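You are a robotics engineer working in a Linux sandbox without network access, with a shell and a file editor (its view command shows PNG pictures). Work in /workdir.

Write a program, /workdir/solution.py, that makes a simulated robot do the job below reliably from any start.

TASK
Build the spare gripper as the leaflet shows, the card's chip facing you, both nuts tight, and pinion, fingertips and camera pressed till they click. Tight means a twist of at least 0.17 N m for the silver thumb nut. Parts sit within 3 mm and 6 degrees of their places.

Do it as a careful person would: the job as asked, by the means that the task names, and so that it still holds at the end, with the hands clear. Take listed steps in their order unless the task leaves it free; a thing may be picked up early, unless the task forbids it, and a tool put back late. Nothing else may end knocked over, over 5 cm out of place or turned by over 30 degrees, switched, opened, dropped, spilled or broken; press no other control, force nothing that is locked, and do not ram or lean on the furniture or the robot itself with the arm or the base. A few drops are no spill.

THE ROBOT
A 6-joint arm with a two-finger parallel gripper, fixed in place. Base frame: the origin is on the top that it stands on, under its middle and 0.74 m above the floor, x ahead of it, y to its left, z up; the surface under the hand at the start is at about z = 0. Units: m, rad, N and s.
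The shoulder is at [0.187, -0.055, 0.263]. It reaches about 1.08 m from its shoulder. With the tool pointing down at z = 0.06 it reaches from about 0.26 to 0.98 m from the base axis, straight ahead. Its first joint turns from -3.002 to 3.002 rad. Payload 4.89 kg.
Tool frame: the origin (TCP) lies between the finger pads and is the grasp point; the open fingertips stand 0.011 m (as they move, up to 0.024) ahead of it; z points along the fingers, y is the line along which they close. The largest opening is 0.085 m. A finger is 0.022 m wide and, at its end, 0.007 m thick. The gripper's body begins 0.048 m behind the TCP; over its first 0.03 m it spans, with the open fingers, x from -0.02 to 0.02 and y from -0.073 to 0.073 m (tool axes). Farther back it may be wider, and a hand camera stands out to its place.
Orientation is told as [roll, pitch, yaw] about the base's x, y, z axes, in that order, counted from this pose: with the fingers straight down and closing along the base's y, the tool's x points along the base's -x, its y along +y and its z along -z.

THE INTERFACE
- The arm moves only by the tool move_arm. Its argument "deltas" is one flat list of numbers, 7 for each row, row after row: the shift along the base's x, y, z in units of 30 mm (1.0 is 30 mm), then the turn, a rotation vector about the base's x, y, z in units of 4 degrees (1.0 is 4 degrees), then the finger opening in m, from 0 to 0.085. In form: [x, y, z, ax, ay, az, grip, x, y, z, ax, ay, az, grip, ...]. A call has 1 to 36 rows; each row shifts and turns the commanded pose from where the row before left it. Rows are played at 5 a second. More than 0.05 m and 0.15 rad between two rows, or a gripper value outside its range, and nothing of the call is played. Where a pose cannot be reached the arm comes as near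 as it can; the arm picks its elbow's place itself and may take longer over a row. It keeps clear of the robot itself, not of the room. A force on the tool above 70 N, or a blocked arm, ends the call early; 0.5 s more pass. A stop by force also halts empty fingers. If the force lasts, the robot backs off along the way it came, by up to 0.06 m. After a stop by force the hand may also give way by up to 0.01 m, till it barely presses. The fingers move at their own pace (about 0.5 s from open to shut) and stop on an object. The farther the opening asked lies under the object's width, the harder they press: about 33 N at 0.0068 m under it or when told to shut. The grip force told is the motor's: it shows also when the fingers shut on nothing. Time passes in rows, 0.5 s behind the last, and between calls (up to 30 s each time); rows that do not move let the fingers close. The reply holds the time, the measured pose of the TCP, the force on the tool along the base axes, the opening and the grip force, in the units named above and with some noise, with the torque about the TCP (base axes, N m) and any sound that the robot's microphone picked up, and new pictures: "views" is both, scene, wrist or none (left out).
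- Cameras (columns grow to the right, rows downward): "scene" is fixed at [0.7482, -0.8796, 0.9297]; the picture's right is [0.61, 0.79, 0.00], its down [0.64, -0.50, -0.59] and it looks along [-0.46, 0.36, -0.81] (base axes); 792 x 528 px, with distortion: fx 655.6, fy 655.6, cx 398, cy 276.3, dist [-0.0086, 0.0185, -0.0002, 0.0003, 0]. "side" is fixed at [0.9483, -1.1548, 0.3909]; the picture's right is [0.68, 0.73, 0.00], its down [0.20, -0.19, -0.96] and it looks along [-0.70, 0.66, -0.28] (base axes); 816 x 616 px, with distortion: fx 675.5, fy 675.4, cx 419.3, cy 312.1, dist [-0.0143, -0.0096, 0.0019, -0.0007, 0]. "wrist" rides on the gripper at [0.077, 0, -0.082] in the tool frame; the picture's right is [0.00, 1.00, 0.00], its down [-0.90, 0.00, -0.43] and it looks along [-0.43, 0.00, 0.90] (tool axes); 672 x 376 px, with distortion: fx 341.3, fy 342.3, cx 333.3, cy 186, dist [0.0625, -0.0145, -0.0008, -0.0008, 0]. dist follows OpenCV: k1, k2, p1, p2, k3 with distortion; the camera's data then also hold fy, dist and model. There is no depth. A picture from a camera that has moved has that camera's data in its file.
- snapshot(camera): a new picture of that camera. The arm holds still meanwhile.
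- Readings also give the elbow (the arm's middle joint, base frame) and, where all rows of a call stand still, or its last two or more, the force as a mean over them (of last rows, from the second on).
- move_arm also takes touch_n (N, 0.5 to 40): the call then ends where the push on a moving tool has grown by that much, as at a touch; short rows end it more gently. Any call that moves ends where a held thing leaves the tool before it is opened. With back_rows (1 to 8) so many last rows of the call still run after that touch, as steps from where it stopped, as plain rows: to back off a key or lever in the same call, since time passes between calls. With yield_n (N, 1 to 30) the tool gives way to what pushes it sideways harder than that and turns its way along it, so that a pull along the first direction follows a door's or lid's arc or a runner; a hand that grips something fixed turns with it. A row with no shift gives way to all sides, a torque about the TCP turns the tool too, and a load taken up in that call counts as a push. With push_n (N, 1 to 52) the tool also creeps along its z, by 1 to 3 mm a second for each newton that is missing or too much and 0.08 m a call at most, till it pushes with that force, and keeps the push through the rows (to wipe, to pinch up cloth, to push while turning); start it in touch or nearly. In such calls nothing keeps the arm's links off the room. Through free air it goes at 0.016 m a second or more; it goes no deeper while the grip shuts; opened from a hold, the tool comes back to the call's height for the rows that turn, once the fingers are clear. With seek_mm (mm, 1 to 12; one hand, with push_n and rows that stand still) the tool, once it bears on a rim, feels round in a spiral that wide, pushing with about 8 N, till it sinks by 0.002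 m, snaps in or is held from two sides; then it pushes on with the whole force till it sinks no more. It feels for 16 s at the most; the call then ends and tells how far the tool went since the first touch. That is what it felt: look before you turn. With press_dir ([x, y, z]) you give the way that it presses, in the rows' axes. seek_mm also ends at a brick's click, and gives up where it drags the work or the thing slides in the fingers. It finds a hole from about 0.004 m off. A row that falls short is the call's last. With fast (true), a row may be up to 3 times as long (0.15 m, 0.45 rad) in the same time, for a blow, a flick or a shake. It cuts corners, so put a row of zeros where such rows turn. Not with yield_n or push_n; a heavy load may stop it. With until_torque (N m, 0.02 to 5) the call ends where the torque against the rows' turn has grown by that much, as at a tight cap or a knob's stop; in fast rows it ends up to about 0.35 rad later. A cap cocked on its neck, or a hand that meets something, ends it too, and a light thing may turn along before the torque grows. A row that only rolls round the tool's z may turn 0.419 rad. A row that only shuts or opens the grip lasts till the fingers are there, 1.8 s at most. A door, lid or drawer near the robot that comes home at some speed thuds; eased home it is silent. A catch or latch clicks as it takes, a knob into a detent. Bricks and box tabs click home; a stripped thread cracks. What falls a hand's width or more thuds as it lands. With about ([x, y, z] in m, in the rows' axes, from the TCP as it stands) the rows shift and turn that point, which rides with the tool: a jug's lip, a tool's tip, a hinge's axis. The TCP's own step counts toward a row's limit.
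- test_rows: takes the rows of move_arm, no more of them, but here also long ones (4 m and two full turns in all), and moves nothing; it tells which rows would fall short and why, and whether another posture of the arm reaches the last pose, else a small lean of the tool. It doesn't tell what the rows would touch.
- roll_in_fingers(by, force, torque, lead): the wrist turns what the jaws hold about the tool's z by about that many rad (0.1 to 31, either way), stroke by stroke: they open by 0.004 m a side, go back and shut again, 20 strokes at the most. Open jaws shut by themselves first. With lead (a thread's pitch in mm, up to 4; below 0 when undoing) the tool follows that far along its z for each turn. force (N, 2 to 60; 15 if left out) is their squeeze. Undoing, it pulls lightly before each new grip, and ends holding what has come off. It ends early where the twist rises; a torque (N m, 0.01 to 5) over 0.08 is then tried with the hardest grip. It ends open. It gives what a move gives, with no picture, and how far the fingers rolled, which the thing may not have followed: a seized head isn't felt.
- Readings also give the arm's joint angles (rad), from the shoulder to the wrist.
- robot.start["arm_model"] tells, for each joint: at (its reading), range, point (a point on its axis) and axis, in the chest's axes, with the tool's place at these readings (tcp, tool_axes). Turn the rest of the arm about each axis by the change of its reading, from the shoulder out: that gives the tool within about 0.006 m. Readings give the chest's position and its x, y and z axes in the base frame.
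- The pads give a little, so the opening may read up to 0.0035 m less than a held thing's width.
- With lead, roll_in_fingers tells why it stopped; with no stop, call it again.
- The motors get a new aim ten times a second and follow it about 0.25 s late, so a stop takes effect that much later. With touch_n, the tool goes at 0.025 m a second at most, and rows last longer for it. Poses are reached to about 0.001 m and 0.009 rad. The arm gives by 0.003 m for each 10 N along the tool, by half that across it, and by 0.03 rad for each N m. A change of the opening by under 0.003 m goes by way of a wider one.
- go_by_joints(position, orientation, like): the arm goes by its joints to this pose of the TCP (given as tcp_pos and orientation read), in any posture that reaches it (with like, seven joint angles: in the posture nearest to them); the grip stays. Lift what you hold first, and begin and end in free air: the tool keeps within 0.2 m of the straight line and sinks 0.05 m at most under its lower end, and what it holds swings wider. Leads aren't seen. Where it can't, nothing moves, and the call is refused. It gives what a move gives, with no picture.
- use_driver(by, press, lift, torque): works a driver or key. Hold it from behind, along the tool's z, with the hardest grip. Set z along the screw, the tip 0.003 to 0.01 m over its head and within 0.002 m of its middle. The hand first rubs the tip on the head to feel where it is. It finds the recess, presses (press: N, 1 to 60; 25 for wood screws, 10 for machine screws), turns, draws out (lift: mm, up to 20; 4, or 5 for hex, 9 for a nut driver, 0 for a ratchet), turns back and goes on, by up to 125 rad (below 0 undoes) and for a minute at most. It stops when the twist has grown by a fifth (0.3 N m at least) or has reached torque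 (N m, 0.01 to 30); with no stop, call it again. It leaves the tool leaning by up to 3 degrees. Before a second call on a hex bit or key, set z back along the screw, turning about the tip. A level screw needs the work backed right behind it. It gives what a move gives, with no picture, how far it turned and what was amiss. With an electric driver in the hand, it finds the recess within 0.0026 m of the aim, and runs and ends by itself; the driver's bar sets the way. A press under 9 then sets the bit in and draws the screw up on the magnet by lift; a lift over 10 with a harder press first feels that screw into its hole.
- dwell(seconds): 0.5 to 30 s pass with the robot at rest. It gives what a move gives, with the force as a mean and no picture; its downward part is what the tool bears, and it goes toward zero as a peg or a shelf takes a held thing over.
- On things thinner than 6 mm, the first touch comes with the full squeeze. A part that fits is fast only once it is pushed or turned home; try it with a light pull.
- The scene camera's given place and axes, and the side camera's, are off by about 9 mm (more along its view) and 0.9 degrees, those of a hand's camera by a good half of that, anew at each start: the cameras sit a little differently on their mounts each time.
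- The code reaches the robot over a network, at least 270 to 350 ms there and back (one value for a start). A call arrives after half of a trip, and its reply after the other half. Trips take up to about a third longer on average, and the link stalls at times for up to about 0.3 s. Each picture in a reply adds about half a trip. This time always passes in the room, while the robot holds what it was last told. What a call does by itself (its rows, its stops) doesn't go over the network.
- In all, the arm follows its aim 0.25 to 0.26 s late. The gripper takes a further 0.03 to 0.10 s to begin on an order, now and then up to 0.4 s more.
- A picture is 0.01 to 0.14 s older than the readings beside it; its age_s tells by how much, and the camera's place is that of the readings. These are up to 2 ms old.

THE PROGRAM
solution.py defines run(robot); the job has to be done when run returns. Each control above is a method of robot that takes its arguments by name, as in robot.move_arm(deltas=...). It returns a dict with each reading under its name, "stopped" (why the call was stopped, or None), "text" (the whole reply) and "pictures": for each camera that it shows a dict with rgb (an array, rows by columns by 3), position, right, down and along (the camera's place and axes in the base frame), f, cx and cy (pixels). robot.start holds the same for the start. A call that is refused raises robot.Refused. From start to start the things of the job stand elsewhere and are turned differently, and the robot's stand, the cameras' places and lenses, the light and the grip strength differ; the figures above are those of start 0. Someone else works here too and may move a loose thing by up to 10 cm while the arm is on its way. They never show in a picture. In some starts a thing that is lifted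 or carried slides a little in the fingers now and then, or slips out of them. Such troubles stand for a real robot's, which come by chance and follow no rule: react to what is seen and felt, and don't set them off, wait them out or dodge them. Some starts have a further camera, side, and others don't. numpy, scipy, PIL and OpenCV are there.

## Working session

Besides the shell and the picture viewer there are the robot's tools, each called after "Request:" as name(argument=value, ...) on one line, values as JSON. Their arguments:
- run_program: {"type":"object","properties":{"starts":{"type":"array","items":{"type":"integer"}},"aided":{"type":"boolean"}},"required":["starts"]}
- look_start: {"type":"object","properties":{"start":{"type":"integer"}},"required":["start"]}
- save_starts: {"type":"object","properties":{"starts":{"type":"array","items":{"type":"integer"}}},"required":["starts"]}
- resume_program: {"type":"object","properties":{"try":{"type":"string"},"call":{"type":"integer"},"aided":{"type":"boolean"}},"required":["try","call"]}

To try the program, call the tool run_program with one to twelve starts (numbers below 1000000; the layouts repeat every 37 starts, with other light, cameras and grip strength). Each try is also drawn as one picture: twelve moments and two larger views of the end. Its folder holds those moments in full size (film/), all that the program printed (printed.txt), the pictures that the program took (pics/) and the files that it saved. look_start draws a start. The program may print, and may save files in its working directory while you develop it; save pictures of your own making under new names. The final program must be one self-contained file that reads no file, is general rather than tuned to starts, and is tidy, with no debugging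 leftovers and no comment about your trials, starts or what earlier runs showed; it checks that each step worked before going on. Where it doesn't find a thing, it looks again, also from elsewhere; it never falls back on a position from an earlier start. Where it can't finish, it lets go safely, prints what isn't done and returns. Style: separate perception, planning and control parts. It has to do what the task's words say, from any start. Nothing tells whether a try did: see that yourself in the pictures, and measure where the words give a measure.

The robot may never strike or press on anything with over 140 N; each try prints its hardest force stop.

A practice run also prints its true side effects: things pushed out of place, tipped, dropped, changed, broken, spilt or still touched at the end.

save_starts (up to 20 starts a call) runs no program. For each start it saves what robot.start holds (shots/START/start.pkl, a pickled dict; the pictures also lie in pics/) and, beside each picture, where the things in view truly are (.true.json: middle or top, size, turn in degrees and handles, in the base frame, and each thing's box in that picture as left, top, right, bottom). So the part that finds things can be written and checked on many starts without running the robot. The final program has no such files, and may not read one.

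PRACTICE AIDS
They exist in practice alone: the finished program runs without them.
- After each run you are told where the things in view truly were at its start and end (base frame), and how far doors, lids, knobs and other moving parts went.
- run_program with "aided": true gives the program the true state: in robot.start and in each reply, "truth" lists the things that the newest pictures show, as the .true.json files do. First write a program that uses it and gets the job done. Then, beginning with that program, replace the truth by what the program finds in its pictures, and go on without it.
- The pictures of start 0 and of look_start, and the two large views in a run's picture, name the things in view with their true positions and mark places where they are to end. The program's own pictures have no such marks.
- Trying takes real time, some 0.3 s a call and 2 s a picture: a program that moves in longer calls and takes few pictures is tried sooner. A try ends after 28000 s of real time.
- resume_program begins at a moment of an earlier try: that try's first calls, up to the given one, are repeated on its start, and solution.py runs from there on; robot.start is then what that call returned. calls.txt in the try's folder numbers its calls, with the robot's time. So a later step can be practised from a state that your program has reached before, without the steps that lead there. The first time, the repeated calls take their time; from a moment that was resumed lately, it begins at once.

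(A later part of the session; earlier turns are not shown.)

```bash
cd /workdir && cat src/60_arm.py src/65_lookout.py
```

```text
# ======================================================================================
# Control: the arm
# ======================================================================================

GIVE = np.array([0.15, 0.15, 0.3]) * MM  # how far each newton bends the downward tool aside


class Trouble(Exception):
    """The job can't be finished."""


class Hindered(Exception):
    """A move didn't get through, or a grip didn't take; it may be tried anew."""


class Lost(Exception):
    """A part is no longer where it was known to be; it should be near this place."""

    def __init__(self, place):
        self.place = np.array(place)


class Arm:
    """Moves the arm by rows, and keeps track of the pose that those rows have commanded."""

    def __init__(self, robot, world):
        self.robot, self.world = robot, world
        self.reply = robot.start
        self.model = ArmModel(robot.start)
        self.aim = self.tool
        self.doubt = 1.0
        self.asked_opening = WIDE_OPEN
        self.held = None  # the grip on the part in the hand
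        self.fastened = False  # a nut was felt to get tight, or a catch heard to take and not to come loose

    @property
    def tool(self):
        turn = Rotation.from_euler("xyz", self.reply["orientation"]).as_rotvec()
        return pose(self.reply["tcp_pos"], turn) @ FINGERS_DOWN

    @property
    def opening(self):
        return self.reply["opening"]

    @property
    def force(self):
        return np.array(self.reply.get("mean force", self.reply["force"]))

    @property
    def stop(self):
        """Why the last call ended early, if it did."""
        return self.reply["stopped"] or ("a pose was out of reach" if "out of reach" in self.reply["text"] else "")

    @property
    def part(self):
        return self.held.part_at(self.tool)

    def carried(self, tool):
        """The hand, and what it holds, at a pose."""
        if self.held:
            return hand_at(tool, self.held.width) + [self.held.part_at(tool)]
        return hand_at(tool, self.asked_opening)

    def _call(self, control, **arguments):
        try:
            self.reply = control(**arguments)
        except self.robot.Refused as refusal:
            raise Hindered(refusal) from None
        trace_reply(self.reply)  # DEV
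        for line in self.reply["text"].splitlines():
            for sound in re.findall("snap|pop", line) if line.startswith("heard") else ():
                self.fastened = sound == "snap"

    def _deltas(self, poses):
        rows = [[*(end[:3, 3] - start[:3, 3]) / 0.03, *turn_between(start, end) / (4 * DEG), self.asked_opening]
                for start, end in zip([self.aim] + poses, poses)]
        return [float(number) for row in rows for number in row]

    def _track(self):
        """Brings the aim toward what the readings tell of it; they lie about half a millimetre apart."""
        load = self.force if norm(self.force) > 2.5 else np.zeros(3)
        error = self.tool[:3, 3] - GIVE * load - self.aim[:3, 3]
        gain = 1.0 if norm(error) > 3 * MM else self.doubt / (self.doubt + 1)
        self.doubt = min(1.0, self.doubt * (1 - gain) + 0.15) if gain < 1 else 1.0
        self.aim = shifted(self.aim, gain * error)
        if norm(turn_between(self.aim, self.tool)) > 0.015:
            self.aim[:3, :3] = self.tool[:3, :3]

    def play(self, poses, still=0, picture=False, **options):
        """Runs through the poses, then stands for some rows. True if nothing stopped the arm."""
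        poses = list(poses)
        poses += [poses[-1] if poses else self.aim] * (still + picture)
        while poses:
            batch, poses = poses[:36], poses[36:]
            views = "wrist" if picture and not poses else "none"
            self._call(self.robot.move_arm, deltas=self._deltas(batch), views=views, **options)
            self.aim = batch[-1]
            if self.stop or "push_n" in options:
                self.doubt = 1e3
                break
        self._track()
        if self.held and (self.opening < 0.3 * self.held.width or "left the tool" in self.stop):
            place, self.held = self.part.middle, None
            raise Lost(place)
        return not self.stop

    @property
    def stride(self):
        return 0.025 if self.held else 0.04

    def move(self, target, **options):
        return self.play(course([self.aim, target], 5 * MM if "touch_n" in options else self.stride), **options)

    def above(self, tool):
        """The pose over this one at which the hand is clear: with a load just so, without one over everything."""
        if self.held:
            return overhead(tool, self.carried(tool), CARRY_LEVEL, self.world.things)
        return overhead(tool, self.carried(tool), self.world.ceiling, self.world.scenery)

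    def rise(self, **options):
        if not self.move(self.above(self.aim), **options):
            raise Hindered(self.stop)

    def can_travel(self, target):
        """Asks the robot whether it could travel to the pose, and rise again a little nearer to its base."""
        across = crossing(self.model, self.world, self.aim, target, self.above)
        down = [blend(across[-1], target, share) for share in np.linspace(0, 1, 9)]
        inward = -5 * MM * unit(target[:3, 3] * (1, 1, 0))
        poses = across[::1 + len(across) // 16] + down + [shifted(tool, inward) for tool in down[::-1]]
        try:
            return "fall short" not in self.robot.test_rows(deltas=self._deltas(poses))["text"]
        except self.robot.Refused:
            return False

    def travel(self, target, opening=None, **options):
        """Up, across and down to the target; empty fingers take the given opening once they are clear."""
        if opening is not None and self.above(self.aim)[2, 3] > self.aim[2, 3] + 0.01:
            self.rise()
        self.asked_opening = self.asked_opening if opening is None else opening
        across = crossing(self.model, self.world, self.aim, target, self.above)
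        poses = [step for stops in ([self.aim, across[0]], across, [across[-1], target])
                 for step in course(stops, self.stride, softly=abs(stops[-1] - target).max() < 0.01)]
        if not self.play(poses, **options):
            raise Hindered(self.stop)

    def settle(self, target, point=(0, 0, 0), within=0.35 * MM):
        """Small moves till a point that rides with the tool is where the target would have it."""
        for _ in range(4):
            error = apply(target, point) - apply(self.tool, point)
            if norm(error[:2]) < within and abs(error[2]) < 0.7 * MM:
                break
            if not self.play([shifted(self.aim, 0.75 * error)], touch_n=6):
                break

    def set_opening(self, opening, **options):
        self.asked_opening = float(np.clip(opening, 0.0, WIDE_OPEN))
        self.play([], still=3, **options)

    def let_go(self, gap):
        self.held = None
        self.set_opening(self.opening + 2 * gap)

    def lower(self, way, force):
        """Goes slowly down till it touches. True if it did."""
        return not self.play([raised(self.aim, -drop) for drop in np.arange(2 * MM, way + MM, 2 * MM)], touch_n=force)

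    def push(self, force, rows=5, **options):
        """Pushes downward. Returns how far the tool sank."""
        before = self.tool[2, 3]
        self.play([], still=rows, push_n=force, press_dir=[0.0, 0.0, -1.0], **options)
        return before - self.tool[2, 3]

    def ease(self):
        """Takes the load off the tool without moving what it holds."""
        self.play([], still=3)
        for _ in range(4):
            if norm(self.force) < 1.8:
                break
            self.play([shifted(self.aim, 0.9 * GIVE * self.force)], still=3)

    def screw(self, angle, torque, pitch_mm):
        """Turns what lies between the fingers along its thread, at most till the twist rises to the torque."""
        self._call(self.robot.roll_in_fingers, by=angle, force=15, torque=torque, lead=pitch_mm)
        self.asked_opening = min(WIDE_OPEN, self.opening)
        self.doubt = 1e3
        self._track()
        self.fastened = angle > 0 and "rose to the torque" in self.stop

    def picture(self):
        """The wrist camera's picture of this moment."""
        if "wrist" not in (self.reply.get("pictures") or {}):
            self.play([], picture=True)
        return self.reply["pictures"]["wrist"]


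# ======================================================================================
# Control: taking the wrist camera to where it can see
# ======================================================================================

LOOSE = {COVER: 1, HOLDER: 1, FINGER: 2, MOTOR: 1, PINION: 1, SPACER: 2, STOP: 2, CAMERA: 1, TIP: 2, RACK: 2,
         NUT: 2, ROLLER: 2}
WORK_RADIUS = 0.5  # the kit lies this near to the housing
PLUMB = 25.5 * DEG  # with the tool leaning so, the wrist camera looks straight down
DOWNWARD = [(yaw * DEG, lean) for lean in (PLUMB, PLUMB / 2, 0) for yaw in (0, -180, -90)]
ASLANT = [(yaw * DEG, lean) for lean in (0, PLUMB / 2) for yaw in (-90, -180, 0)]
# Points in the housing's frame from over which the whole work area is seen, and others between them.
STATIONS = [(-0.08, -0.28), (0.13, -0.33), (0.13, -0.11), (0.13, 0.11), (0.13, 0.33), (-0.04, 0.2)]
FURTHER_STATIONS = [(-0.08, 0.12), (0.03, 0.3), (0.12, 0.2), (0.16, 0), (0.1, -0.22), (0.03, -0.4), (-0.08, -0.15)]


class Lookout:
    """Takes pictures from fitting places, and tells the world what they show."""

    def __init__(self, arm, world, start):
        self.arm, self.world = arm, world
        scene = View(start["pictures"]["scene"])
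        self.bench_middle = scene.points_at(scene.centre, 0.0)[0]
        self.mount = inverse(arm.tool) @ View(start["pictures"]["wrist"]).told
        self.correction = np.eye(4)

    @property
    def work_area(self):
        return Zone(self.world.housing.middle, WORK_RADIUS)

    def look(self):
        picture = self.arm.picture()
        return View(picture, hand_at(self.arm.tool, self.arm.opening)[:1], self.correction)

    def look_at(self, target, distance, angles):
        """A list of one view of a point, with the first of the yaws and leans that the arm can take; or of none."""
        for tool in viewpoints(self.arm.model, self.mount, np.array(target), distance, angles, self.world.things):
            if self.arm.can_travel(tool):
                self.arm.travel(tool, WIDE_OPEN, picture=True)
                return [self.look()]
        return []

    def look_round(self, target, distance=0.19, leans=(-15 * DEG, 0, 15 * DEG)):
        """Views of a point from three sides, the side that is nearest for the wrist first."""
        sides = np.array([30, -80, -190]) * DEG + np.arctan2(target[1], target[0]) + 67 * DEG
        backward = self.arm.model.spin(self.arm.aim, tool_pose(self.arm.aim[:3, 3], sides[1])) > 0
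        return [view for side in (sides[::-1] if backward else sides) for view in self.look_at(
            target, distance, [(side + off * DEG, lean) for lean in leans for off in (0, -25, 25)])]

    def look_over(self, stations, angles):
        return [view for x, y in stations
                for view in self.look_at(apply(self.world.housing.frame, (x, y, 0)), 0.34, angles)]

    def calibrate(self, housing, views, reaches):
        """Fits the housing, and with it how the wrist camera really sits on its mount."""
        housing = fit(housing, views, self.world.loose, camera_freedom=CAMERA_PLAY, reaches=reaches)
        self.correction = inverse(views[0].told) @ views[0].camera
        return housing

    def find_housing(self):
        """Finds the housing, and returns views from all round it."""
        for shift in ((0, 0), (0, 0.25), (0, -0.25), (0.2, 0), (-0.15, 0), (0.1, 0.1), (0.1, -0.1)):
            views = self.look_at(self.bench_middle + (*shift, 0), 0.48, DOWNWARD)
            found = detect(HOUSING, views, [], Zone(self.bench_middle, 1.0), least=0.3)
            if not found:
                continue
            housing = self.calibrate(found[0], views, (6, 4, 3, 2))
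            for yaw, aside in ((0, -0.07), (0, 0.07), (-60, 0), (-120, 0), (-180, 0.05), (-240, 0)):
                views += self.look_at(apply(housing.frame, (0, aside, 0.055)), 0.215, [(yaw * DEG, 0)])
                housing = self.calibrate(housing, views, (25, 6, 3, 2))
            ways = [fit(housing.at(housing.frame @ upright(0, 0, 0, yaw)), views, reaches=(2,)) for yaw in (0, np.pi)]
            housing = self.calibrate(likeliest(ways, views), views, (3, 2, 1.5))
            trace("housing", housing.frame[:3, 3] / MM, yaw_of(housing.frame) / MM, [support(housing, [v]) for v in views])  # DEV
            if len(views) > 3 and support(housing, views) > 0.5:
                self.world.housing = housing
                return views
            self.correction = np.eye(4)
        raise Trouble("the housing was not found")

    def survey(self):
        """Finds the housing, the leaflet and the loose parts."""
        world = self.world
        near = self.find_housing()
        views = self.look_at(apply(world.housing.frame, (-0.17, -0.03, 0)), 0.5, DOWNWARD)
        world.scenery = find_leaflet(views, world.housing)
        views += self.look_over(STATIONS, DOWNWARD)
        world.housing = self.calibrate(world.housing, near + views, (6, 4, 3, 2, 1.5, 1.5))
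        world.scenery = find_leaflet(views, world.housing) or world.scenery
        if not self.find_parts(views):
            trace("SECOND ROUND", [t.kind.name[:4] for t in world.loose])  # DEV
            views += self.look_over(FURTHER_STATIONS, ASLANT)
            self.find_parts(views)
        trace("survey", world.housing.frame[:2, 3] / MM, yaw_of(world.housing.frame) / MM, len(world.loose), [f"{t.kind.name[:4]}{support(t, views, world.things):.2f}" for t in world.loose + world.scenery])  # DEV
        for view in near: keep("housing", view, [world.housing])  # DEV
        for view in views: keep("survey", view, world.things)  # DEV

    def find_parts(self, views):
        """Adds the parts that are still missing from the world. True if none is missing now."""
        world, complete = self.world, True
        for kind, count in LOOSE.items():
            missing = count - sum(thing.kind is kind for thing in world.loose)
            found = detect(kind, views, world.things, self.work_area, missing) if missing else []
            complete &= len(found) == missing
            world.loose += filled_holder(found[0], views, world.things) if found and kind is HOLDER else found
        return complete

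    def search(self, kind, place):
        """Looks for a part that is not among the known ones, near a place first, and adds it to the world."""
        if kind in SLOTS and self.find_in_holder(kind):
            return
        spot = np.array([place[0], place[1], 0.005])
        rounds = [(lambda: self.look_at(spot, 0.3, DOWNWARD), Zone(spot, 0.2)),
                  (lambda: self.look_round(spot, 0.24), Zone(spot, 0.2)),
                  (lambda: self.look_over(STATIONS, DOWNWARD), self.work_area),
                  (lambda: self.look_over(FURTHER_STATIONS, ASLANT), self.work_area)]
        for look, zone in rounds:
            views = look()
            for view in views: keep("search", view, [Thing(kind, pose(spot))], self.world.things)  # DEV
            for guess in detect(kind, views, self.world.things, zone, 2, kind.rests, least=0.4):
                part = self.examine(guess)
                if part:
                    self.world.loose.append(part)
                    return
        raise Trouble(f"the {kind.name} was not found")

    def find_in_holder(self, kind):
        """Adds the card or the bracket to the world if it stands in the holder, which may have been moved."""
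        world = self.world
        holder = next((thing for thing in world.loose if thing.kind is HOLDER), None)
        place = (holder or world.housing).middle
        views = self.look_round(place + (0, 0, 0.02)) if holder else []
        if holder is None or support(fit(holder, views, world.things), views, world.things) < 0.4:
            inmates = [thing for thing in world.loose if holder and thing.kind in SLOTS and overlap(thing, holder)]
            world.loose = [thing for thing in world.loose if thing is not holder and thing not in inmates]
            self.search(HOLDER, place)
            holder = world.loose[-1]
            world.loose += [in_slot(holder, inmate.kind) for inmate in inmates]
            views = self.look_round(holder.middle + (0, 0, 0.02))
        part = refit(in_slot(holder, kind), views, world.things)
        trace("  in holder", kind.name, support(part, views, world.things))  # DEV
        for view in views: keep("holder", view, [part], world.things)  # DEV
        if support(part, views, world.things) < 0.35:
            return False
        world.loose.append(part)
        return True

    def examine(self, guess):
        """How a part really lies, from close views all round it. None if they don't bear it out."""
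        known = self.world.things
        views = self.look_round(guess.middle)
        found = detect(guess.kind, views, known, Zone(guess.middle, 0.03), 1, guess.kind.rests, least=0.45)
        trace("  examine", guess.kind.name, guess.middle / MM, guess.frame[2, :3], [(t.middle / MM, t.frame[2, :3], support(t, views, known)) for t in found])  # DEV
        for view in views: keep("examine", view, found or [guess], known)  # DEV
        return found[0] if found else None
```

```bash
cd /workdir && cat src/70_job.py
```

```text
# ======================================================================================
# Control: the job
# ======================================================================================

MOVES_PER_STEP = 24
SEATED = 1.5 * MM  # a part that is felt to stand no higher than this is home
SLIDE_ALLOWED = 1.3 * MM


class Builder:
    """Takes the steps in their order; each is checked, and tried anew where it failed."""

    def __init__(self, robot):
        self.world = World()
        self.arm = Arm(robot, self.world)
        self.lookout = Lookout(self.arm, self.world, robot.start)
        self.tried = []  # the tool poses at which, in this step, the fingers have gone for a part
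        self.misses = 0  # how often the part in the hand has failed to go in
        self.has_slid = False  # the part in the hand has moved between the pads
        self.missing = None  # where to look first for the step's part, if it has gone astray

    def build(self):
        self.lookout.survey()
        for step in STEPS:
            self.mount(step)
        self.inspect()

    def mount(self, step):
        if step.name in self.world.done: return  # DEV
        checkpoint(self, step.name)  # DEV
        self.arm.fastened, self.tried, hindrances = False, [], 0
        for _ in range(MOVES_PER_STEP):
            try:
                if self.arm.held:
                    self.deliver(step)
                elif self.missing is not None:
                    self.find_again(step)
                else:
                    self.fetch(step)
            except Lost as lost:
                trace("LOST", lost.place / MM)  # DEV
                self.missing = lost.place
            except Hindered as hindered:
                trace("HINDERED", hindered, self.arm.tool[:3, 3] / MM)  # DEV
                hindrances += 1
                if hindrances > 3:
                    raise
            if step.name in self.world.done:
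                return
        raise Trouble(f"the {step.name} would not go into its place")

    # ---- picking up

    def first_in_reach(self, stances, shunned=()):
        """The first of the stances that the arm can travel to, and that is like none of the shunned poses; or None."""
        shunned = list(shunned)
        for stance in itertools.islice(stances, 600):
            if not any(alike(stance.tool, tool, 12 * MM, 7 * DEG) for tool in shunned):
                if self.arm.can_travel(stance.tool):
                    return stance
                shunned.append(stance.tool)
        return None

    def find_again(self, step):
        """Finds a part that has gone astray; it may have fallen into its own place."""
        if norm((self.missing - self.world.goal(step).middle)[:2]) < 0.02:
            self.accept(step, self.views_of(step))
        else:
            self.lookout.search(step.kind, self.missing)
            self.missing = None

    def fetch(self, step):
        """Picks up a part for the step."""
        arm = self.arm
        if not any(thing.kind is step.kind for thing in self.world.loose):
            self.lookout.search(step.kind, apply(self.world.housing.frame, (0.1, 0, 0)))
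        pick = (self.first_in_reach(picks_for(arm.model, self.world, step), self.tried)
                or self.first_in_reach(picks_for(arm.model, self.world, step)))
        if pick is None:
            raise Trouble(f"the {step.kind.name} can't be gripped where it lies")
        self.tried.append(pick.tool)
        trace(step.name, "pick", pick.part.middle / MM, "w", pick.grip.width / MM, "yaw", yaw_of(pick.tool) / DEG, "lean", lean_of(pick.tool) / DEG, pick.grip.merit, pick.merit)  # DEV
        try:
            self.grasp(pick)
        except Lost:
            self.world.loose.remove(pick.site.part)
            raise
        self.world.loose.remove(pick.site.part)
        self.misses, self.has_slid = 0, False
        if step.kind in SLOTS and slant_of(arm.part.frame) < 20 * DEG:
            arm.move(shifted(arm.aim, 18 * MM * arm.part.frame[:3, 2]))
        arm.rise(picture=True)

    def sight(self, part, sure):
        """The part as the present picture shows it. It counts as lost if it should be seen and is not."""
        view, things = self.lookout.look(), self.world.things
        seen = refit(part, [view], things)
        mark = support(seen, [view], things, unseen=None)
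        trace("  sight", (seen.middle - part.middle) / MM, mark)  # DEV
        keep("sight", view, [seen], things)  # DEV
        if mark is not None and mark < sure:
            raise Lost(part.middle)
        return seen if mark is not None and mark > 0.35 else part

    def grasp(self, pick):
        """Comes down round a part, looking at it on the way, and closes on it."""
        arm, grip = self.arm, pick.grip
        arm.travel(arm.above(pick.tool), pick.opening, picture=True)
        part = self.sight(pick.part, 0.3)
        hover = part.corners[:, 2].max() + 0.012 - lowest(hand_at(pick.tool, pick.opening))
        for height in (hover, 0.0):
            tool = raised(part.frame @ grip.tool, height)
            if not arm.move(tool, touch_n=6, picture=height > 0) and arm.tool[2, 3] > tool[2, 3] + 1.5 * MM:
                arm.rise()
                raise Lost(part.middle)
            if height == 0:
                arm.settle(tool, within=0.7 * MM)
            part = self.sight(part, 0.15)
        arm.set_opening(0.0)
        trace("  closed", arm.opening / MM, arm.force)  # DEV
        if abs(arm.opening - grip.width) > 3.5 * MM:
            arm.set_opening(pick.opening)
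            raise Lost(part.middle)
        arm.held = grip.as_seen(arm.tool, part)

    def grip_has_changed(self):
        """Checks in the present picture how the part lies in the hand, and takes note of any change."""
        arm, view = self.arm, self.lookout.look()
        before = arm.held
        slid = find_slid(arm.part, view, arm.held.pivot_at(arm.tool))
        keep("hold", view, [arm.part])  # DEV
        if slid:
            arm.held, self.has_slid = arm.held.as_seen(arm.tool, slid), True
            trace("  SLID", (inverse(arm.held.tool) @ before.tool)[:3, 3] / MM, turn_between(before.tool, arm.held.tool) / DEG, support(slid, [view]))  # DEV
        if arm.held.kind is CARD and chip_is_opposite(arm.part, [view]):
            arm.held = arm.held.turned_round()
            trace("  card turned round")  # DEV
        return arm.held is not before

    # ---- putting down

    def deliver(self, step):
        """Takes the held part to its place; where this grip doesn't allow that, to a free spot for a new grip."""
        arm = self.arm
        self.grip_has_changed()
        sites = list(targets(self.world, step))
        if self.misses >= (1 if self.has_slid else 3) and step.kind.stands:
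            sites = sites[1:]
        put = self.first_in_reach(puts_for(arm.model, self.world, sites, arm.held))
        if put is None:
            raise Trouble(f"the {step.kind.name} can't be put down as it is held")
        trace("  put", "goal" if put.site.step else "BENCH", put.part.frame[2, :3], "yaw", yaw_of(put.tool) / DEG, "lean", lean_of(put.tool) / DEG, put.merit)  # DEV
        arm.travel(arm.above(put.tool), picture=True)
        if self.grip_has_changed():
            return
        if put.site.step:
            self.insert(step, put)
        else:
            self.set_down(put)
            raise Lost(put.part.middle)

    def set_down(self, put):
        arm = self.arm
        if arm.move(raised(put.tool, 4 * MM), touch_n=4):
            arm.lower(SET_DOWN_DROP + 8 * MM, 2)
        arm.ease()
        arm.let_go(3 * MM)
        arm.move(raised(arm.aim, 0.04), touch_n=6)

    def insert(self, step, put):
        """Lines the held part up over its place, presses it home and lets go. It stays held if it won't go in."""
        arm, world = self.arm, self.world
        foot = inverse(arm.held.tool)[:3, 3]
        slide = self.measure_slide(step.side, [self.lookout.look()]) if step.side else np.zeros(3)
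        goal = world.goal(step)
        aside = apply(upright(0, 0, 0, 2.4 * self.misses), (min(self.misses, 1) * 1.5 * MM, 0, 0))
        mouth = shifted(put.tool, slide + aside + (0, 0, (step.depth + 3) * MM))
        arm.move(mouth, touch_n=5)
        arm.settle(mouth, foot)
        if self.grip_has_changed():
            arm.rise(picture=True)
            return
        arm.fastened = False
        if not self.press_home(step, goal):
            self.misses += 1
            arm.ease()
            arm.rise(picture=True)
            return
        arm.ease()
        if step.side:
            self.slide_home(step)
        arm.let_go(PUT_GAPS[0])
        self.missing = goal.middle
        if step.fixing == "screws":
            self.tighten(step, THREAD_LENGTH)
        else:
            arm.move(raised(arm.aim, 0.06), picture=True)
        self.accept(step, [self.lookout.look()])

    def press_home(self, step, goal):
        """Lowers the held part and feels for its place. True if it has gone in."""
        arm = self.arm
        seat = goal.frame[2, 3] + (THREAD_LENGTH if step.fixing == "screws" else 0.0)

        def gap():
            return lowest([arm.part]) - seat if step.kind.reversible else arm.part.frame[2, 3] - seat

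        arm.lower(gap() + 3 * MM, 4)
        trace("  touch", gap() / MM, arm.force, arm.fastened)  # DEV
        for _ in range(4):
            if arm.push(8) < MM or gap() < 0.5 * MM:
                break
        trace("  push", gap() / MM, arm.force, arm.fastened)  # DEV
        if gap() > SEATED:
            arm.push(10, seek_mm=3)
            trace("  seek", gap() / MM, arm.force, arm.fastened, arm.reply["stopped"])  # DEV
        if step.fixing == "clicks" and not arm.fastened and abs(gap()) < 4 * MM:
            arm.push(14)
            trace("  harder", gap() / MM, arm.force, arm.fastened)  # DEV
        if -2 * SEATED < gap() < SEATED or arm.fastened:
            return True
        views, things = [self.lookout.look()], self.world.things
        seen = likeliest([arm.part, find_on_seat(goal, step.depth * MM, views, things)], views, things)
        trace("  by sight", (seen.frame[2, 3] - seat) / MM, support(seen, views, things))  # DEV
        keep("pressed", views[0], [seen], things)  # DEV
        seated_middle = goal.middle + (0, 0, seat - goal.frame[2, 3])
        return norm(seen.middle - seated_middle) < 2.5 * MM and support(seen, views, things) > 0.55

    def upright_hand(self, step, height, opening):
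        """The upright tool pose on the axis of the step's part, with the fingertips this high over its foot."""
        foot = self.world.goal(step).frame[:3, 3]
        return tool_pose(foot + (0, 0, height + fingertip_lead(opening)), yaw_of(self.arm.aim))

    def tighten(self, step, height):
        """Screws down a nut that stands so high over its seat, till it is tight."""
        arm, width = self.arm, np.ptp(NUT.shape.corners[:, 0])
        seated = self.upright_hand(step, 8 * MM, width)
        tool = raised(seated, height)
        if lean_of(arm.aim) > 3 * DEG or norm(arm.aim[:3, 3] - tool[:3, 3]) > 0.012:
            arm.travel(raised(tool, 0.025), width + 10 * MM)
        arm.move(tool, touch_n=6)
        arm.settle(tool)
        for _ in range(8):
            arm.screw(25, NUT_TORQUE, THREAD_PITCH_MM)
            height = arm.tool[2, 3] - seated[2, 3]
            trace("  screw", (arm.tool - seated)[:3, 3] / MM, arm.force, arm.reply["stopped"])  # DEV
            if arm.fastened and height > 3 * MM:
                arm.screw(-np.pi, NUT_TORQUE, -THREAD_PITCH_MM)
            elif arm.fastened or height < -3 * MM:
                break
        arm.move(raised(arm.aim, 0.06), picture=True)

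    def press_on(self, step):
        """Presses a part with the shut fingers till it clicks."""
        arm = self.arm
        arm.travel(self.upright_hand(step, step.kind.shape.high[2] + 0.015, 0.0), 0.0)
        arm.lower(0.02, 4)
        for force in (15, 25, 35):
            if not arm.fastened:
                arm.push(force)
                trace("  PRESS", force, arm.tool[2, 3] / MM, arm.fastened)  # DEV
        arm.rise()
        if not arm.fastened:
            raise Trouble(f"the {step.name} does not click")

    # ---- checking

    def views_of(self, step):
        return self.lookout.look_round(self.world.goal(step).middle, leans=(0, 15 * DEG))

    def accept(self, step, views):
        """Counts the step as done if its part is seen in its place; else fastens it, or finds where it is."""
        world = self.world
        goal, things = world.goal(step), world.things
        part = find_on_seat(goal, step.depth * MM, views, things)
        mark, height = support(part, views, things), part.frame[2, 3] - goal.frame[2, 3]
        trace("  placed", (part.frame - goal.frame)[:3, 3] / MM, mark, len(views), self.arm.fastened)  # DEV
        for view in views: keep("placed", view, [part], things)  # DEV
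        if len(views) == 1 and (mark < 0.45 or height > 2 * MM):
            return
        if mark < 0.35:
            self.lookout.search(step.kind, goal.middle)
        elif step.fixing == "clicks" and not self.arm.fastened and height < 5 * MM:
            return self.press_on(step)
        elif step.fixing == "screws" and not self.arm.fastened and height < THREAD_LENGTH + 2 * MM:
            return self.tighten(step, height)
        elif step.kind is CARD and chip_is_opposite(part, views, things):
            world.loose.append(part.at(part.frame @ upright(0, 0, 0, np.pi)))
        elif height > 2.5 * MM:
            world.loose.append(part)
        else:
            world.done.append(step.name)
        self.missing = None

    def measure_slide(self, side, views):
        """Notes how far a rack has slid, from what the views show of it and its parts. Returns the change."""
        world, shifts = self.world, []
        things, along = world.things, world.housing.frame[:3, 1]
        for part in world.mounted(side)[:2]:
            pivot = shifted(world.housing.frame, part.middle - world.housing.frame[:3, 3])
            seen = fit(part, views, things, ON_ITS_RUNNER, pivot, reaches=(8, 4, 2, 1.5))
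            if support(seen, views, things) > 0.45:
                shifts.append((seen.middle - part.middle) @ along)
        change = np.mean(shifts) if shifts else 0.0
        world.slides[side] += change
        trace("  slide", side, np.array(shifts) / MM, world.slides[side] / MM)  # DEV
        return change * along

    def slide_home(self, step):
        """Moves the held part, and the rack that it slides with, along the runner to its place."""
        arm, world = self.arm, self.world
        world.slides[step.side] = 0.0
        along = world.housing.frame[:3, 1]
        for _ in range(5):
            way = (world.goal(step).middle - arm.part.middle) @ along
            if abs(way) < 0.4 * MM:
                break
            arm.play([shifted(arm.aim, 0.75 * np.clip(way, -2 * MM, 2 * MM) * along)], touch_n=6)
        trace("  slid home", way / MM, arm.force)  # DEV

    def inspect(self):
        """Looks the gripper over, and sets right a rack that has slid."""
        world = self.world
        checkpoint(self, "inspect")  # DEV
        for attempt in range(3):
            views = self.lookout.look_round(apply(world.housing.frame, (0, 0, 0.1)), 0.24, (-10 * DEG, 0))
            for side in world.slides:
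                self.measure_slide(side, views)
            astray = [step for step in STEPS if step.kind is TIP and abs(world.slides[step.side]) > SLIDE_ALLOWED]
            for view in views: keep("inspect", view, world.things)  # DEV
            if not astray or attempt == 2:
                break
            for step in astray:
                self.nudge(step)
        trace("inspect", [f"{t.kind.name[:4]}{support(fit(t, views, world.things, ON_ITS_SEAT), views, world.things, -1):.2f}" for t in world.mounted()])  # DEV

    def nudge(self, step):
        """Takes hold of a mounted part and slides it, with its rack, to its place."""
        arm, world = self.arm, self.world
        site = next(targets(world, step))
        for pick in itertools.islice(transfers(arm.model, world, [site.part], site, FIRM), 1):
            self.grasp(pick)
            self.slide_home(step)
            arm.let_go(PUT_GAPS[0])
            arm.rise()

    def leave(self):
        """Puts down what is still in the hand, and takes the hand away from the work."""
        arm, world = self.arm, self.world
        if arm.held:
            step = next(step for step in STEPS if step.name not in world.done)
            put = next(puts_for(arm.model, world, list(targets(world, step))[1:], arm.held), None)
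            if put:
                arm.travel(arm.above(put.tool))
                self.set_down(put)
        if world.housing:
            arm.travel(tool_pose(apply(world.housing.frame, (0.12, 0, 0.28)), yaw_of(arm.aim)))


def run(robot):
    builder = Builder(robot)
    for part_of_job in (builder.build, builder.leave):
        try:
            part_of_job()
        except (Trouble, Hindered, Lost) as trouble:
            print("Stopped:", trouble)
    undone = [step.name for step in STEPS if step.name not in builder.world.done]
    print("Not done: " + ", ".join(undone) if undone else "The gripper is built.")
```

```bash
cd /workdir && cat src/40_perception.py
```

```text
# ======================================================================================
# Perception: things are found by their colours and edges, then fitted to the edges
# ======================================================================================

# The logarithms of red over green and of blue over green, counted from the bench's colour.
HUES = {"red": (1.16, -0.11), "orange": (0.75, -1.0), "brass": (0.3, -1.1), "wood": (0.3, -0.6),
        "green": (-0.65, -0.58), "teal": (-0.96, -0.03), "blue": (-0.38, 0.65)}
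DIRECTIONS = 8
FIXED = 1e-7

# How far a fit may shift a thing along its pivot's axes, and turn it about them.
ON_A_SURFACE = (0.02, 0.02, FIXED, FIXED, FIXED, 0.3)
ANYHOW = (0.01, 0.01, 0.01, 0.3, 0.3, 0.3)
IN_A_SLOT = (1 * MM, 1 * MM, FIXED, 0.1, 0.01, 0.03)
ON_ITS_SEAT = (0.3 * MM, 0.3 * MM, 2 * MM, 0.01, 0.01, 0.02)
ON_ITS_RUNNER = (0.3 * MM, 5 * MM, 0.1 * MM, 0.003, 0.003, 0.005)
HELD_FAST = (0.3 * MM, 0.3 * MM, 0.3 * MM, 0.003, 0.003, 0.005)
BETWEEN_THE_PADS = (1 * MM, 0.3 * MM, 2 * MM, 0.005, 0.05, 0.005)
CAMERA_PLAY = (0.006, 0.006, 0.006, 0.01, 0.01, 0.01)


class View:
    """A picture, its camera, and what rides in front of that camera."""

    def __init__(self, picture, riders=(), correction=np.eye(4)):
        self.told = np.eye(4)
        axes = np.array([picture["right"], picture["down"], picture["along"]], float).T
        self.told[:3, :3] = Rotation.from_matrix(axes).as_matrix()
        self.told[:3, 3] = picture["position"]
        self.camera = self.told @ correction
        self.focal = np.array([picture["f"], picture.get("fy", picture["f"])], float)
        self.centre = np.array([picture["cx"], picture["cy"]], float)
        self.distortion = np.array(picture.get("dist", np.zeros(5)), float)
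        self.image = cv2.GaussianBlur(np.asarray(picture["rgb"], np.float32), (0, 0), 0.6)
        self.size = np.array(self.image.shape[1::-1])
        self.riders = list(riders)
        self.masks = {}

    @property
    def eye(self):
        return self.camera[:3, 3]

    def pixels_of(self, points, camera=None):
        local = apply(inverse(self.camera if camera is None else camera), points)
        depth = np.maximum(local[..., 2], 1e-3)
        x, y = local[..., 0] / depth, local[..., 1] / depth
        k1, k2, p1, p2, k3 = self.distortion
        square = np.minimum(x * x + y * y, 2.0)
        radial = 1 + square * (k1 + square * (k2 + square * k3))
        bent = [x * radial + 2 * p1 * x * y + p2 * (square + 2 * x * x),
                y * radial + 2 * p2 * x * y + p1 * (square + 2 * y * y)]
        return np.stack(bent, -1) * self.focal + self.centre

    def points_at(self, pixels, height):
        """Where the pixels' rays meet a level plane."""
        matrix = np.array([[self.focal[0], 0, self.centre[0]], [0, self.focal[1], self.centre[1]], [0, 0, 1]])
        flat = cv2.undistortPoints(np.array(pixels, float).reshape(-1, 1, 2), matrix, self.distortion)[:, 0]
        rays = np.c_[flat, np.ones(len(flat))] @ self.camera[:3, :3].T
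        return self.eye + rays * ((height - self.eye[2]) / np.minimum(rays[:, 2], -0.05))[:, None]

    def holds(self, pixels, border=4):
        return ((pixels > border) & (pixels < self.size - 1 - border)).all(-1)

    def read(self, chart, pixels):
        spots = np.clip(np.rint(pixels).astype(int), 0, self.size - 1)
        return chart[spots[..., 1], spots[..., 0]]

    def scale_at(self, point):
        """Pixels for each metre."""
        return self.focal[0] / max((point - self.eye) @ self.camera[:3, 2], 0.05)

    def silhouette(self, things):
        mask = np.zeros(self.image.shape[:2], np.uint8)
        for thing in things:
            for solid in thing.kind.shape.solids:
                corners = apply(thing.frame, solid.corners)
                corners = corners[(corners - self.eye) @ self.camera[:3, 2] > 0.02]
                if len(corners) > 2:
                    outline = cv2.convexHull(np.rint(self.pixels_of(corners)).astype(np.int32))
                    cv2.fillConvexPoly(mask, outline, 1)
        return mask > 0

    @cached_property
    def gradients(self):
        return np.stack([cv2.Sobel(self.image, -1, *order, scale=1 / 8) for order in ((1, 0), (0, 1))], -1)

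    @cached_property
    def steepness(self):
        return np.sqrt((self.gradients ** 2).sum((2, 3)) / 3)

    @cached_property
    def grain(self):
        return max(0.7, float(np.percentile(self.steepness, 30)))

    @cached_property
    def edge_charts(self):
        """For each direction, how much of an edge across that direction lies at or beside each pixel."""
        rise = self.steepness - 0.8 * cv2.GaussianBlur(self.steepness, (0, 0), 2.0) - self.grain
        strength = np.maximum(rise, 0) / (abs(rise) + self.grain)
        charts = []
        for angle in np.arange(DIRECTIONS) * np.pi / DIRECTIONS:
            across = self.gradients @ np.float32([np.cos(angle), np.sin(angle)])
            share = (across ** 2).mean(2) / (self.steepness ** 2 + 1e-6)
            charts.append(cv2.dilate(strength * share ** 4, np.ones((3, 3), np.uint8)))
        return np.stack(charts)

    def edginess(self, pixels, normals):
        """From 0 to 1: how much of an edge across each normal lies at or beside each pixel."""
        spots = np.clip(np.rint(pixels).astype(int), 0, self.size - 1)
        return self.edge_charts[direction_of(normals), spots[..., 1], spots[..., 0]]

    @cached_property
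    def smooth(self):
        return cv2.blur(self.steepness, (7, 7)) < 2.5 * self.grain

    @cached_property
    def tints(self):
        """For each pixel: red over green, blue over green and brightness, counted from the bench's."""
        plain = self.image[self.smooth]
        bench = np.median(plain[plain[:, 1] > 0.6 * np.percentile(plain[:, 1], 80)], axis=0)
        ratio = np.log((self.image + 3) / (bench + 3))
        return np.stack([ratio[..., 0] - ratio[..., 1], ratio[..., 2] - ratio[..., 1], ratio.mean(2)], -1)

    def coloured(self, colour):
        if colour not in self.masks:
            self.masks[colour] = self._coloured(colour)
        return self.masks[colour]

    def _coloured(self, colour):
        hue, brightness = self.tints[..., :2], self.tints[..., 2]
        if colour in HUES:
            a, b = np.array(HUES[colour]) / np.dot(HUES[colour], HUES[colour])
            along = hue @ (a, b)
            return (along > 0.45) & (abs(hue @ (-b, a)) < 0.35 * along)
        grey = norm(hue) < 0.3
        if colour == "paper":
            warmth = cv2.blur(hue[..., 0] - hue[..., 1], (3, 3))
            return grey & (((warmth > 0.07) & (brightness > -0.2)) | (brightness > 0.35))
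        return grey & {"dark": brightness < -0.4, "silver": brightness > -1.3, "white": brightness > 0.0}[colour]

    @cached_property
    def bench(self):
        """The pixels within the outline of the bench's top."""
        plain = self.smooth & (norm(self.tints[..., :2]) < 0.07) & (abs(self.tints[..., 2]) < 0.45)
        plain = cv2.morphologyEx(plain.astype(np.uint8), cv2.MORPH_OPEN, np.ones((9, 9), np.uint8))
        mask = np.zeros_like(plain)
        if plain.any():
            cv2.fillConvexPoly(mask, cv2.convexHull(cv2.findNonZero(plain)), 1)
        return mask > 0


def grown(mask, pixels):
    size = 2 * int(pixels) + 1
    return cv2.dilate(mask.astype(np.uint8), np.ones((size, size), np.uint8)) > 0


def visible_edges(view, thing, others=()):
    """The thing's edges that the view should show: points in its frame, their pixels, and normals there."""
    shape = thing.kind.shape
    eye = apply(inverse(thing.frame), view.eye)
    points, tangents = shape.edges(eye)
    placed = apply(thing.frame, points)
    pixels = view.pixels_of(placed)
    along = view.pixels_of(apply(thing.frame, points + tangents * MM)) - pixels
    seen = view.holds(pixels) & (norm(along) > 0.25 * MM * view.scale_at(thing.middle))
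    seen[seen] = ~shape.hides(points[seen], eye)
    sight = unit(thing.middle - view.eye)
    for other in list(others) + view.riders if seen.any() else ():
        toward = other.middle - view.eye
        if norm(toward - toward @ sight * sight) < other.kind.shape.radius + shape.radius:
            local = inverse(other.frame)
            margin = 1.0 * MM if other in view.riders else -0.15 * MM
            seen[seen] = ~other.kind.shape.hides(apply(local, placed[seen]), apply(local, view.eye), margin)
    return points[seen], pixels[seen], unit(along[seen] @ ((0, 1), (-1, 0)))


def nearest_edges(view, pixels, normals, reach):
    """How far along each normal the picture has its nearest clear edge, and how much that edge counts."""
    steps = np.arange(-reach - 1, reach + 1.01, 0.5)
    profiles = 0
    for aside in (-1, 0, 1):
        line = (pixels + aside * normals @ ((0, 1), (-1, 0)))[:, None] + steps[:, None] * normals[:, None]
        profiles = profiles + cv2.remap(view.image, line.astype(np.float32), None, cv2.INTER_CUBIC,
                                        borderMode=cv2.BORDER_REPLICATE) / 3
    slopes = norm(profiles[:, 2:] - profiles[:, :-2]) / np.sqrt(3)
    before, here, after, steps = slopes[:, :-2], slopes[:, 1:-1], slopes[:, 2:], steps[2:-2]
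    peaks = (here >= before) & (here > after) & (here > max(2.0, 1.5 * view.grain))
    merits = peaks * np.sqrt(here) * np.exp(-0.5 * (steps / (0.6 * reach)) ** 2)
    best = np.arange(len(pixels)), merits.argmax(1)
    bend = np.minimum(before[best] - 2 * here[best] + after[best], -1e-6)
    offsets = steps[best[1]] + 0.5 * np.clip(0.5 * (before[best] - after[best]) / bend, -0.5, 0.5)
    return offsets, peaks[best] * here[best] / (here[best] + 5)


def common_shift(view, pixels, normals, reach):
    """Like nearest_edges, for edges that may all be far off by the same shift."""
    steps = np.arange(-reach, reach + 1)
    shifts = np.stack(np.meshgrid(steps, steps), -1).reshape(-1, 2)
    few = slice(None, None, 1 + len(pixels) // 250)
    marks = view.edginess(pixels[few] + shifts[:, None], normals[few]).mean(1)
    best = shifts[np.argmax(marks * (1 - 0.15 * norm(shifts) / reach))]
    return normals @ best, np.ones(len(pixels))


def edge_equations(view, thing, others, pivot, reach):
    """How far the thing's edges lie from the picture's, and how that goes with its pose and the camera's."""
    points, pixels, normals = visible_edges(view, thing, others)
    if len(points) < 8:
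        return np.zeros((0, 12)), np.zeros(0), np.zeros(0)
    offsets, weights = (nearest_edges if reach < 10 else common_shift)(view, pixels, normals, reach)
    placed = apply(thing.frame, points)
    changes = [pose(change[:3], change[3:]) for change in np.eye(6) * 1e-5]
    moved = [view.pixels_of(apply(pivot @ change @ inverse(pivot), placed)) for change in changes]
    moved += [view.pixels_of(placed, view.camera @ change) for change in changes]
    return ((np.array(moved) - pixels) * normals).sum(2).T / 1e-5, offsets, weights


def fit(thing, views, others=(), freedom=ON_A_SURFACE, pivot=None, reaches=(4, 3, 2, 1.5), camera_freedom=None):
    """The thing moved onto the views' edges, as far as it is free to shift and turn along the pivot's axes.

    With camera_freedom, the place of the views' camera on its mount is corrected as well.
    """
    stiffness = (0.4 / np.r_[freedom, camera_freedom or (FIXED,) * 6]) ** 2
    pivot = pose(thing.middle) if pivot is None else pivot
    others = thing.apart_from(others)
    total = np.zeros(12)
    for reach in reaches if views else ():
        equations = [edge_equations(view, thing, others, pivot, reach) for view in views]
        slopes, offsets, weights = map(np.concatenate, zip(*equations))
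        step = np.zeros(12)
        for spread in reach * np.array([1, 0.5, 0.3, 0.2, 0.2, 0.2]):
            trust = weights ** 2 / (1 + ((offsets - slopes @ step) / spread) ** 2)
            step = np.linalg.solve(slopes.T @ (slopes * trust[:, None]) + np.diag(stiffness),
                                   slopes.T @ (trust * offsets) - stiffness * total)
        total += step
        moved = pivot @ pose(step[:3], step[3:6])
        thing, pivot = thing.at(moved @ inverse(pivot) @ thing.frame), moved
        for view in views if camera_freedom else ():
            view.camera = view.camera @ pose(step[6:9], step[9:])
    return thing


def edge_marks(view, thing, others):
    """From 0 to 1 for each edge point that the view should show: how well it bears out that edge and the colour."""
    others = thing.apart_from(others)
    points, pixels, normals = visible_edges(view, thing, others)
    if len(points) < min(30, 0.15 * len(thing.kind.shape.edge_points)):
        return np.zeros(0)
    offsets, weights = nearest_edges(view, pixels, normals, 3.0)
    near = np.exp(-0.5 * (offsets / max(0.8, 0.45 * MM * view.scale_at(thing.middle))) ** 2)
    aligned = view.edginess(pixels, normals) > 0.1
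    beside = pixels + np.array([-2, 0, 2])[:, None, None] * normals
    share = view.read(view.coloured(thing.kind.colour), beside).any(0).mean()
    return near * aligned * (weights > 0) * min(1.0, share / 0.6)


def support(thing, views, others=(), unseen=0.0):
    """The mean mark of the thing's edges, or the given value if the views can't show it."""
    marks = np.concatenate([edge_marks(view, thing, others) for view in views] + [[]])
    return float(marks.mean()) if len(marks) else unseen


def likeliest(guesses, views, others=()):
    """Of several poses of one thing, the one that accounts for the most edges and claims the fewest in vain."""
    return max(guesses, key=lambda guess: sum((edge_marks(view, guess, others) - 0.4).sum() for view in views))


def refit(part, views, others):
    """A loose part, fitted as freely as it can move where it is: flat on the bench, or leaning in a slot."""
    if part.kind not in SLOTS or slant_of(part.frame) > 20 * DEG:
        return fit(part, views, others)
    frames = [part.frame @ pose(turn=(lean * DEG, 0, 0)) for lean in (0, -5, 5)]
    return likeliest([fit(part.at(frame), views, others, IN_A_SLOT, frame) for frame in frames], views, others)


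def direction_of(vectors):
    """The number of the edge chart for edges across these directions in a picture."""
    return np.rint(np.arctan2(vectors[..., 1], vectors[..., 0]) * DIRECTIONS / np.pi).astype(int) % DIRECTIONS


@lru_cache(maxsize=None)
def sketch(shape, toward):
    """A few of the edges that are seen from a rough direction: their points, and points a step along them."""
    eye = shape.middle + 0.3 * unit(np.array(toward, float))
    points, tangents = shape.edges(eye)
    order = np.random.default_rng(0).permutation(len(points))[:300]
    order = order[norm(np.cross(tangents[order], unit(eye - points[order]))) > 0.3]
    order = order[~shape.hides(points[order], eye)][:80]
    return np.stack([points[order], points[order] + tangents[order] * MM])


@dataclass
class Zone:
    """A round patch of the bench."""
    middle: np.ndarray
    radius: float

    def holds(self, points):
        return norm(points[..., :2] - self.middle[:2]) < self.radius


def suggestions(view, kind, rest, zone, free, count):
    """Poses with the given rest, in the zone and at free pixels, where the view has the kind's colour and edges."""
    shape = kind.shape
    main = max((solid for solid in shape.solids if solid.colour == kind.colour),
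               key=lambda solid: np.ptp(solid.corners[:, :2], axis=0).prod())
    anchor = apply(rest, main.corners.mean(0))
    centred = shifted(rest, -anchor)
    scale = view.scale_at(view.points_at(view.centre, anchor[2])[0])
    seeds = free & grown(view.coloured(kind.colour), (8 if kind is CARD else 3) * MM * scale)
    if kind.colour in ("silver", "white"):
        seeds &= grown(view.steepness > 5 * view.grain, 7 * MM * scale)
    seeds = np.argwhere(seeds[::2, ::2])[:, ::-1] * 2
    seeds = seeds[zone.holds(view.points_at(seeds, anchor[2]))] if len(seeds) else seeds
    period = kind.period if abs(rest[2, 2]) > 0.99 else 2 * np.pi
    turn = min(12 * DEG, 3.0 / (scale * norm(apply(centred, shape.corners)[:, :2]).max()))
    yaws = np.linspace(0, period, int(period / turn) + 1, endpoint=False)
    turned = [upright(0, 0, 0, yaw) @ centred for yaw in yaws]
    border = 200
    charts = np.pad(view.edge_charts * grown(view.bench, 15), ((0, 0), (border, border), (border, border)))
    strides = np.array([1, charts.shape[2]])
    tiles = (seeds // 56) @ (1, 1000)
    found = []
    for tile in np.unique(tiles):
        spots = seeds[tiles == tile]
        middle = spots.mean(0)
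        place = view.points_at(middle, anchor[2])[0]
        for yaw, frame in zip(yaws, turned):
            toward = np.rint(5 * unit(view.eye - place) @ frame[:3, :3]).astype(int)
            pixels, further = view.pixels_of(apply(frame, sketch(shape, tuple(toward))) + place)
            offsets = np.clip(np.rint(pixels - middle).astype(int), -border, border) @ strides
            offsets += direction_of((further - pixels) @ ((0, 1), (-1, 0))) * charts[0].size
            marks = charts.take(((spots + border) @ strides)[:, None] + offsets).mean(1)
            found += [(marks[i], spots[i], yaw) for i in np.argsort(-marks)[:3 if period else 60]]
    chosen = []
    for mark, spot, yaw in sorted(found, key=lambda entry: -entry[0]):
        if mark < 0.1 or len(chosen) == count:
            break
        if all(norm(spot - other) > 8 * MM * scale or abs(wrap(yaw - other_yaw, period or 1)) > 0.5
               for other, other_yaw in chosen):
            chosen.append((spot, yaw))
    return [Thing(kind, upright(*view.points_at(spot, anchor[2])[0], yaw) @ centred) for spot, yaw in chosen]


def overlap(first, second):
    """Whether two things would take up the same room."""
    if norm(first.middle - second.middle) > first.kind.shape.radius + second.kind.shape.radius:
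        return False
    for one, other in ((first, second), (second, first)):
        shape = one.kind.shape
        probes = np.vstack([shape.edge_points] + [solid.corners.mean(0) for solid in shape.solids])
        if other.distance(apply(one.frame, probes)).min() < -2 * MM:
            return True
    return False


def detect(kind, views, known, zone, count=1, rests=(np.eye(4),), least=0.5):
    """Up to so many things of a kind that lie on the bench, clear of the known ones; the surest first."""
    rated = []
    for view in views:
        free = view.bench & ~view.silhouette(list(known) + view.riders)
        for guess in (guess for rest in rests for guess in suggestions(view, kind, rest, zone, free, 2 * count + 2)):
            if any(norm(guess.middle - thing.middle) < 3 * MM and norm(turn_between(guess.frame, thing.frame)) < 0.2
                   for _, thing in rated):
                continue
            thing = fit(guess, [view], known, reaches=(4, 2))
            if support(thing, [view], known) > 0.7 * least:
                thing = fit(thing, views, known, reaches=(3, 2, 1.5))
                rated.append((support(thing, views, known), thing))
    left = [thing for mark, thing in sorted(rated, key=lambda entry: -entry[0])
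            if mark > least and not any(overlap(thing, other) for other in known if other.kind is not LEAFLET)]
    found = []
    while left and len(found) < count:
        found.append(likeliest([thing for thing in left if overlap(thing, left[0])], views, known))
        left = [thing for thing in left[1:] if not overlap(thing, found[-1])]
    return found


def find_leaflet(views, housing):
    """A list of the leaflet, found by the line along which a large pale sheet meets the bench; or of none."""
    rim = []
    for view in views:
        outlines = cv2.findContours(view.coloured("paper").astype(np.uint8), cv2.RETR_EXTERNAL, cv2.CHAIN_APPROX_NONE)[0]
        for outline in outlines:
            pixels = outline[:, 0][view.holds(outline[:, 0])]
            if cv2.contourArea(cv2.convexHull(outline)) > 8000 and len(pixels):
                rim.append(view.points_at(pixels[::2], 0.0)[:, :2])
    if not rim:
        return []
    rim = np.vstack(rim) - housing.frame[:2, 3]
    best = (0, None)
    for yaw in yaw_of(housing.frame) + np.arange(-60, 60, 0.5) * DEG:
        ahead, along = (rim @ upright(0, 0, 0, yaw)[:2, :2]).T
        counts, bounds = np.histogram(ahead, np.arange(-0.6, -0.05, 2 * MM))
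        counts = counts[1:] + counts[:-1]
        front = np.flatnonzero(counts > 0.6 * counts.max())[-1:]
        if len(front) and counts[front[0]] > best[0]:
            edge = bounds[front[0] + 1]
            ends = np.percentile(along[abs(ahead - edge) < 2 * MM], (1, 99))
            best = (counts[front[0]], upright(*housing.frame[:3, 3], yaw) @ pose((edge, ends.mean(), 0)))
    return [fit(Thing(LEAFLET, best[1]), views, reaches=(6, 4, 3))] if best[0] > 60 else []


def filled_holder(holder, views, known):
    """The holder, the right way round, with the card and the bracket that stand in it."""
    ways = []
    for yaw in (0, np.pi):
        turned = fit(holder.at(holder.frame @ upright(0, 0, 0, yaw)), views, known)
        ways.append([turned] + [refit(in_slot(turned, kind), views, known + [turned]) for kind in SLOTS])
    return max(ways, key=lambda way: sum(support(thing, views, known + way) for thing in way))


def chip_is_opposite(card, views, others=()):
    """Whether the card's chip is on the other side than its pose has it. None if no view shows a face of it."""
    votes = 0.0
    for view in views:
        eye = apply(inverse(card.frame), view.eye)
        greenness = []
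        for heights in ((20, 23, 26), (35, 38, 41)):
            points = apply(card.frame, np.array(list(itertools.product((-4, -2, 0, 2, 4), (0,), heights))) * MM)
            pixels = view.pixels_of(points)
            seen = view.holds(pixels)
            for other in card.apart_from(others) + view.riders:
                local = inverse(other.frame)
                seen &= ~other.kind.shape.hides(apply(local, points), apply(local, view.eye), MM)
            if seen.sum() > 4:
                greenness.append(np.median(view.read(view.tints, pixels[seen])[:, :2] @ HUES["green"]))
        frontal = unit(eye - CARD.shape.middle)[1]
        if len(greenness) == 2 and abs(frontal) > 0.3:
            votes += frontal if greenness[0] < 0.5 * greenness[1] else -frontal
    return votes > 0 if votes else None


def find_on_seat(goal, depth, views, others):
    """A part on its pin or in its socket, however far down it has gone."""
    guesses = [goal.at(raised(goal.frame, lift)) for lift in np.arange(0, depth + 4 * MM, 4 * MM)]
    return likeliest([fit(guess, views, others, ON_ITS_SEAT) for guess in guesses], views, others)


def slid_guesses(part, view, pivot, count):
    """The slides and swings about the pivot, in the plane of the pads, at which the view has the part's edges."""
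    toward = np.rint(5 * unit(view.eye - part.middle) @ part.frame[:3, :3]).astype(int)
    points = apply(inverse(pivot) @ part.frame, sketch(part.kind.shape, tuple(toward)))
    slides = np.array(list(itertools.product(np.arange(-8, 8.1, 0.8), (0,), np.arange(-6, 18.1, 1.0)))) * MM
    swings = np.arange(-20, 21, 2) * DEG
    marks = []
    for swing in swings:
        pixels, further = view.pixels_of(apply(pivot, apply(pose(turn=(0, swing, 0)), points)[:, None] + slides[:, None]))
        marks.append(view.edginess(pixels, (further - pixels) @ ((0, 1), (-1, 0))).mean(1))
    chosen = []
    for index in np.argsort(-np.ravel(marks))[:400]:
        moved = pose(slides[index % len(slides)], (0, swings[index // len(slides)], 0))
        if all(norm(apply(moved - other, points[0])).max() > 3 * MM for other in chosen):
            chosen.append(moved)
    return [pivot @ moved for moved in chosen[:count]]


def find_slid(part, view, pivot):
    """A held part, if it has clearly slid or swung about the pivot between the pads. Else None."""
    stayed = fit(part, [view], freedom=HELD_FAST, pivot=pivot, reaches=(3, 2, 1.5))
    slid = likeliest([fit(part.at(moved @ inverse(pivot) @ part.frame), [view], (), BETWEEN_THE_PADS, moved, (3, 2, 1.5))
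                      for moved in [pivot] + slid_guesses(part, view, pivot, 8)], [view])
    way = norm(view.pixels_of(slid.corners) - view.pixels_of(part.corners)).max()
    mark = support(slid, [view])
    gain = mark - support(stayed, [view])
    has_swung = part.kind.shape.high[2] > 0.04 and norm((slid.frame - part.frame)[:2, 3]) > 1.5 * MM and gain > 0.06
    return slid if (mark > 0.5 and way > 6.5 and gain > 0.15) or (mark > 0.7 and has_swung) else None
```

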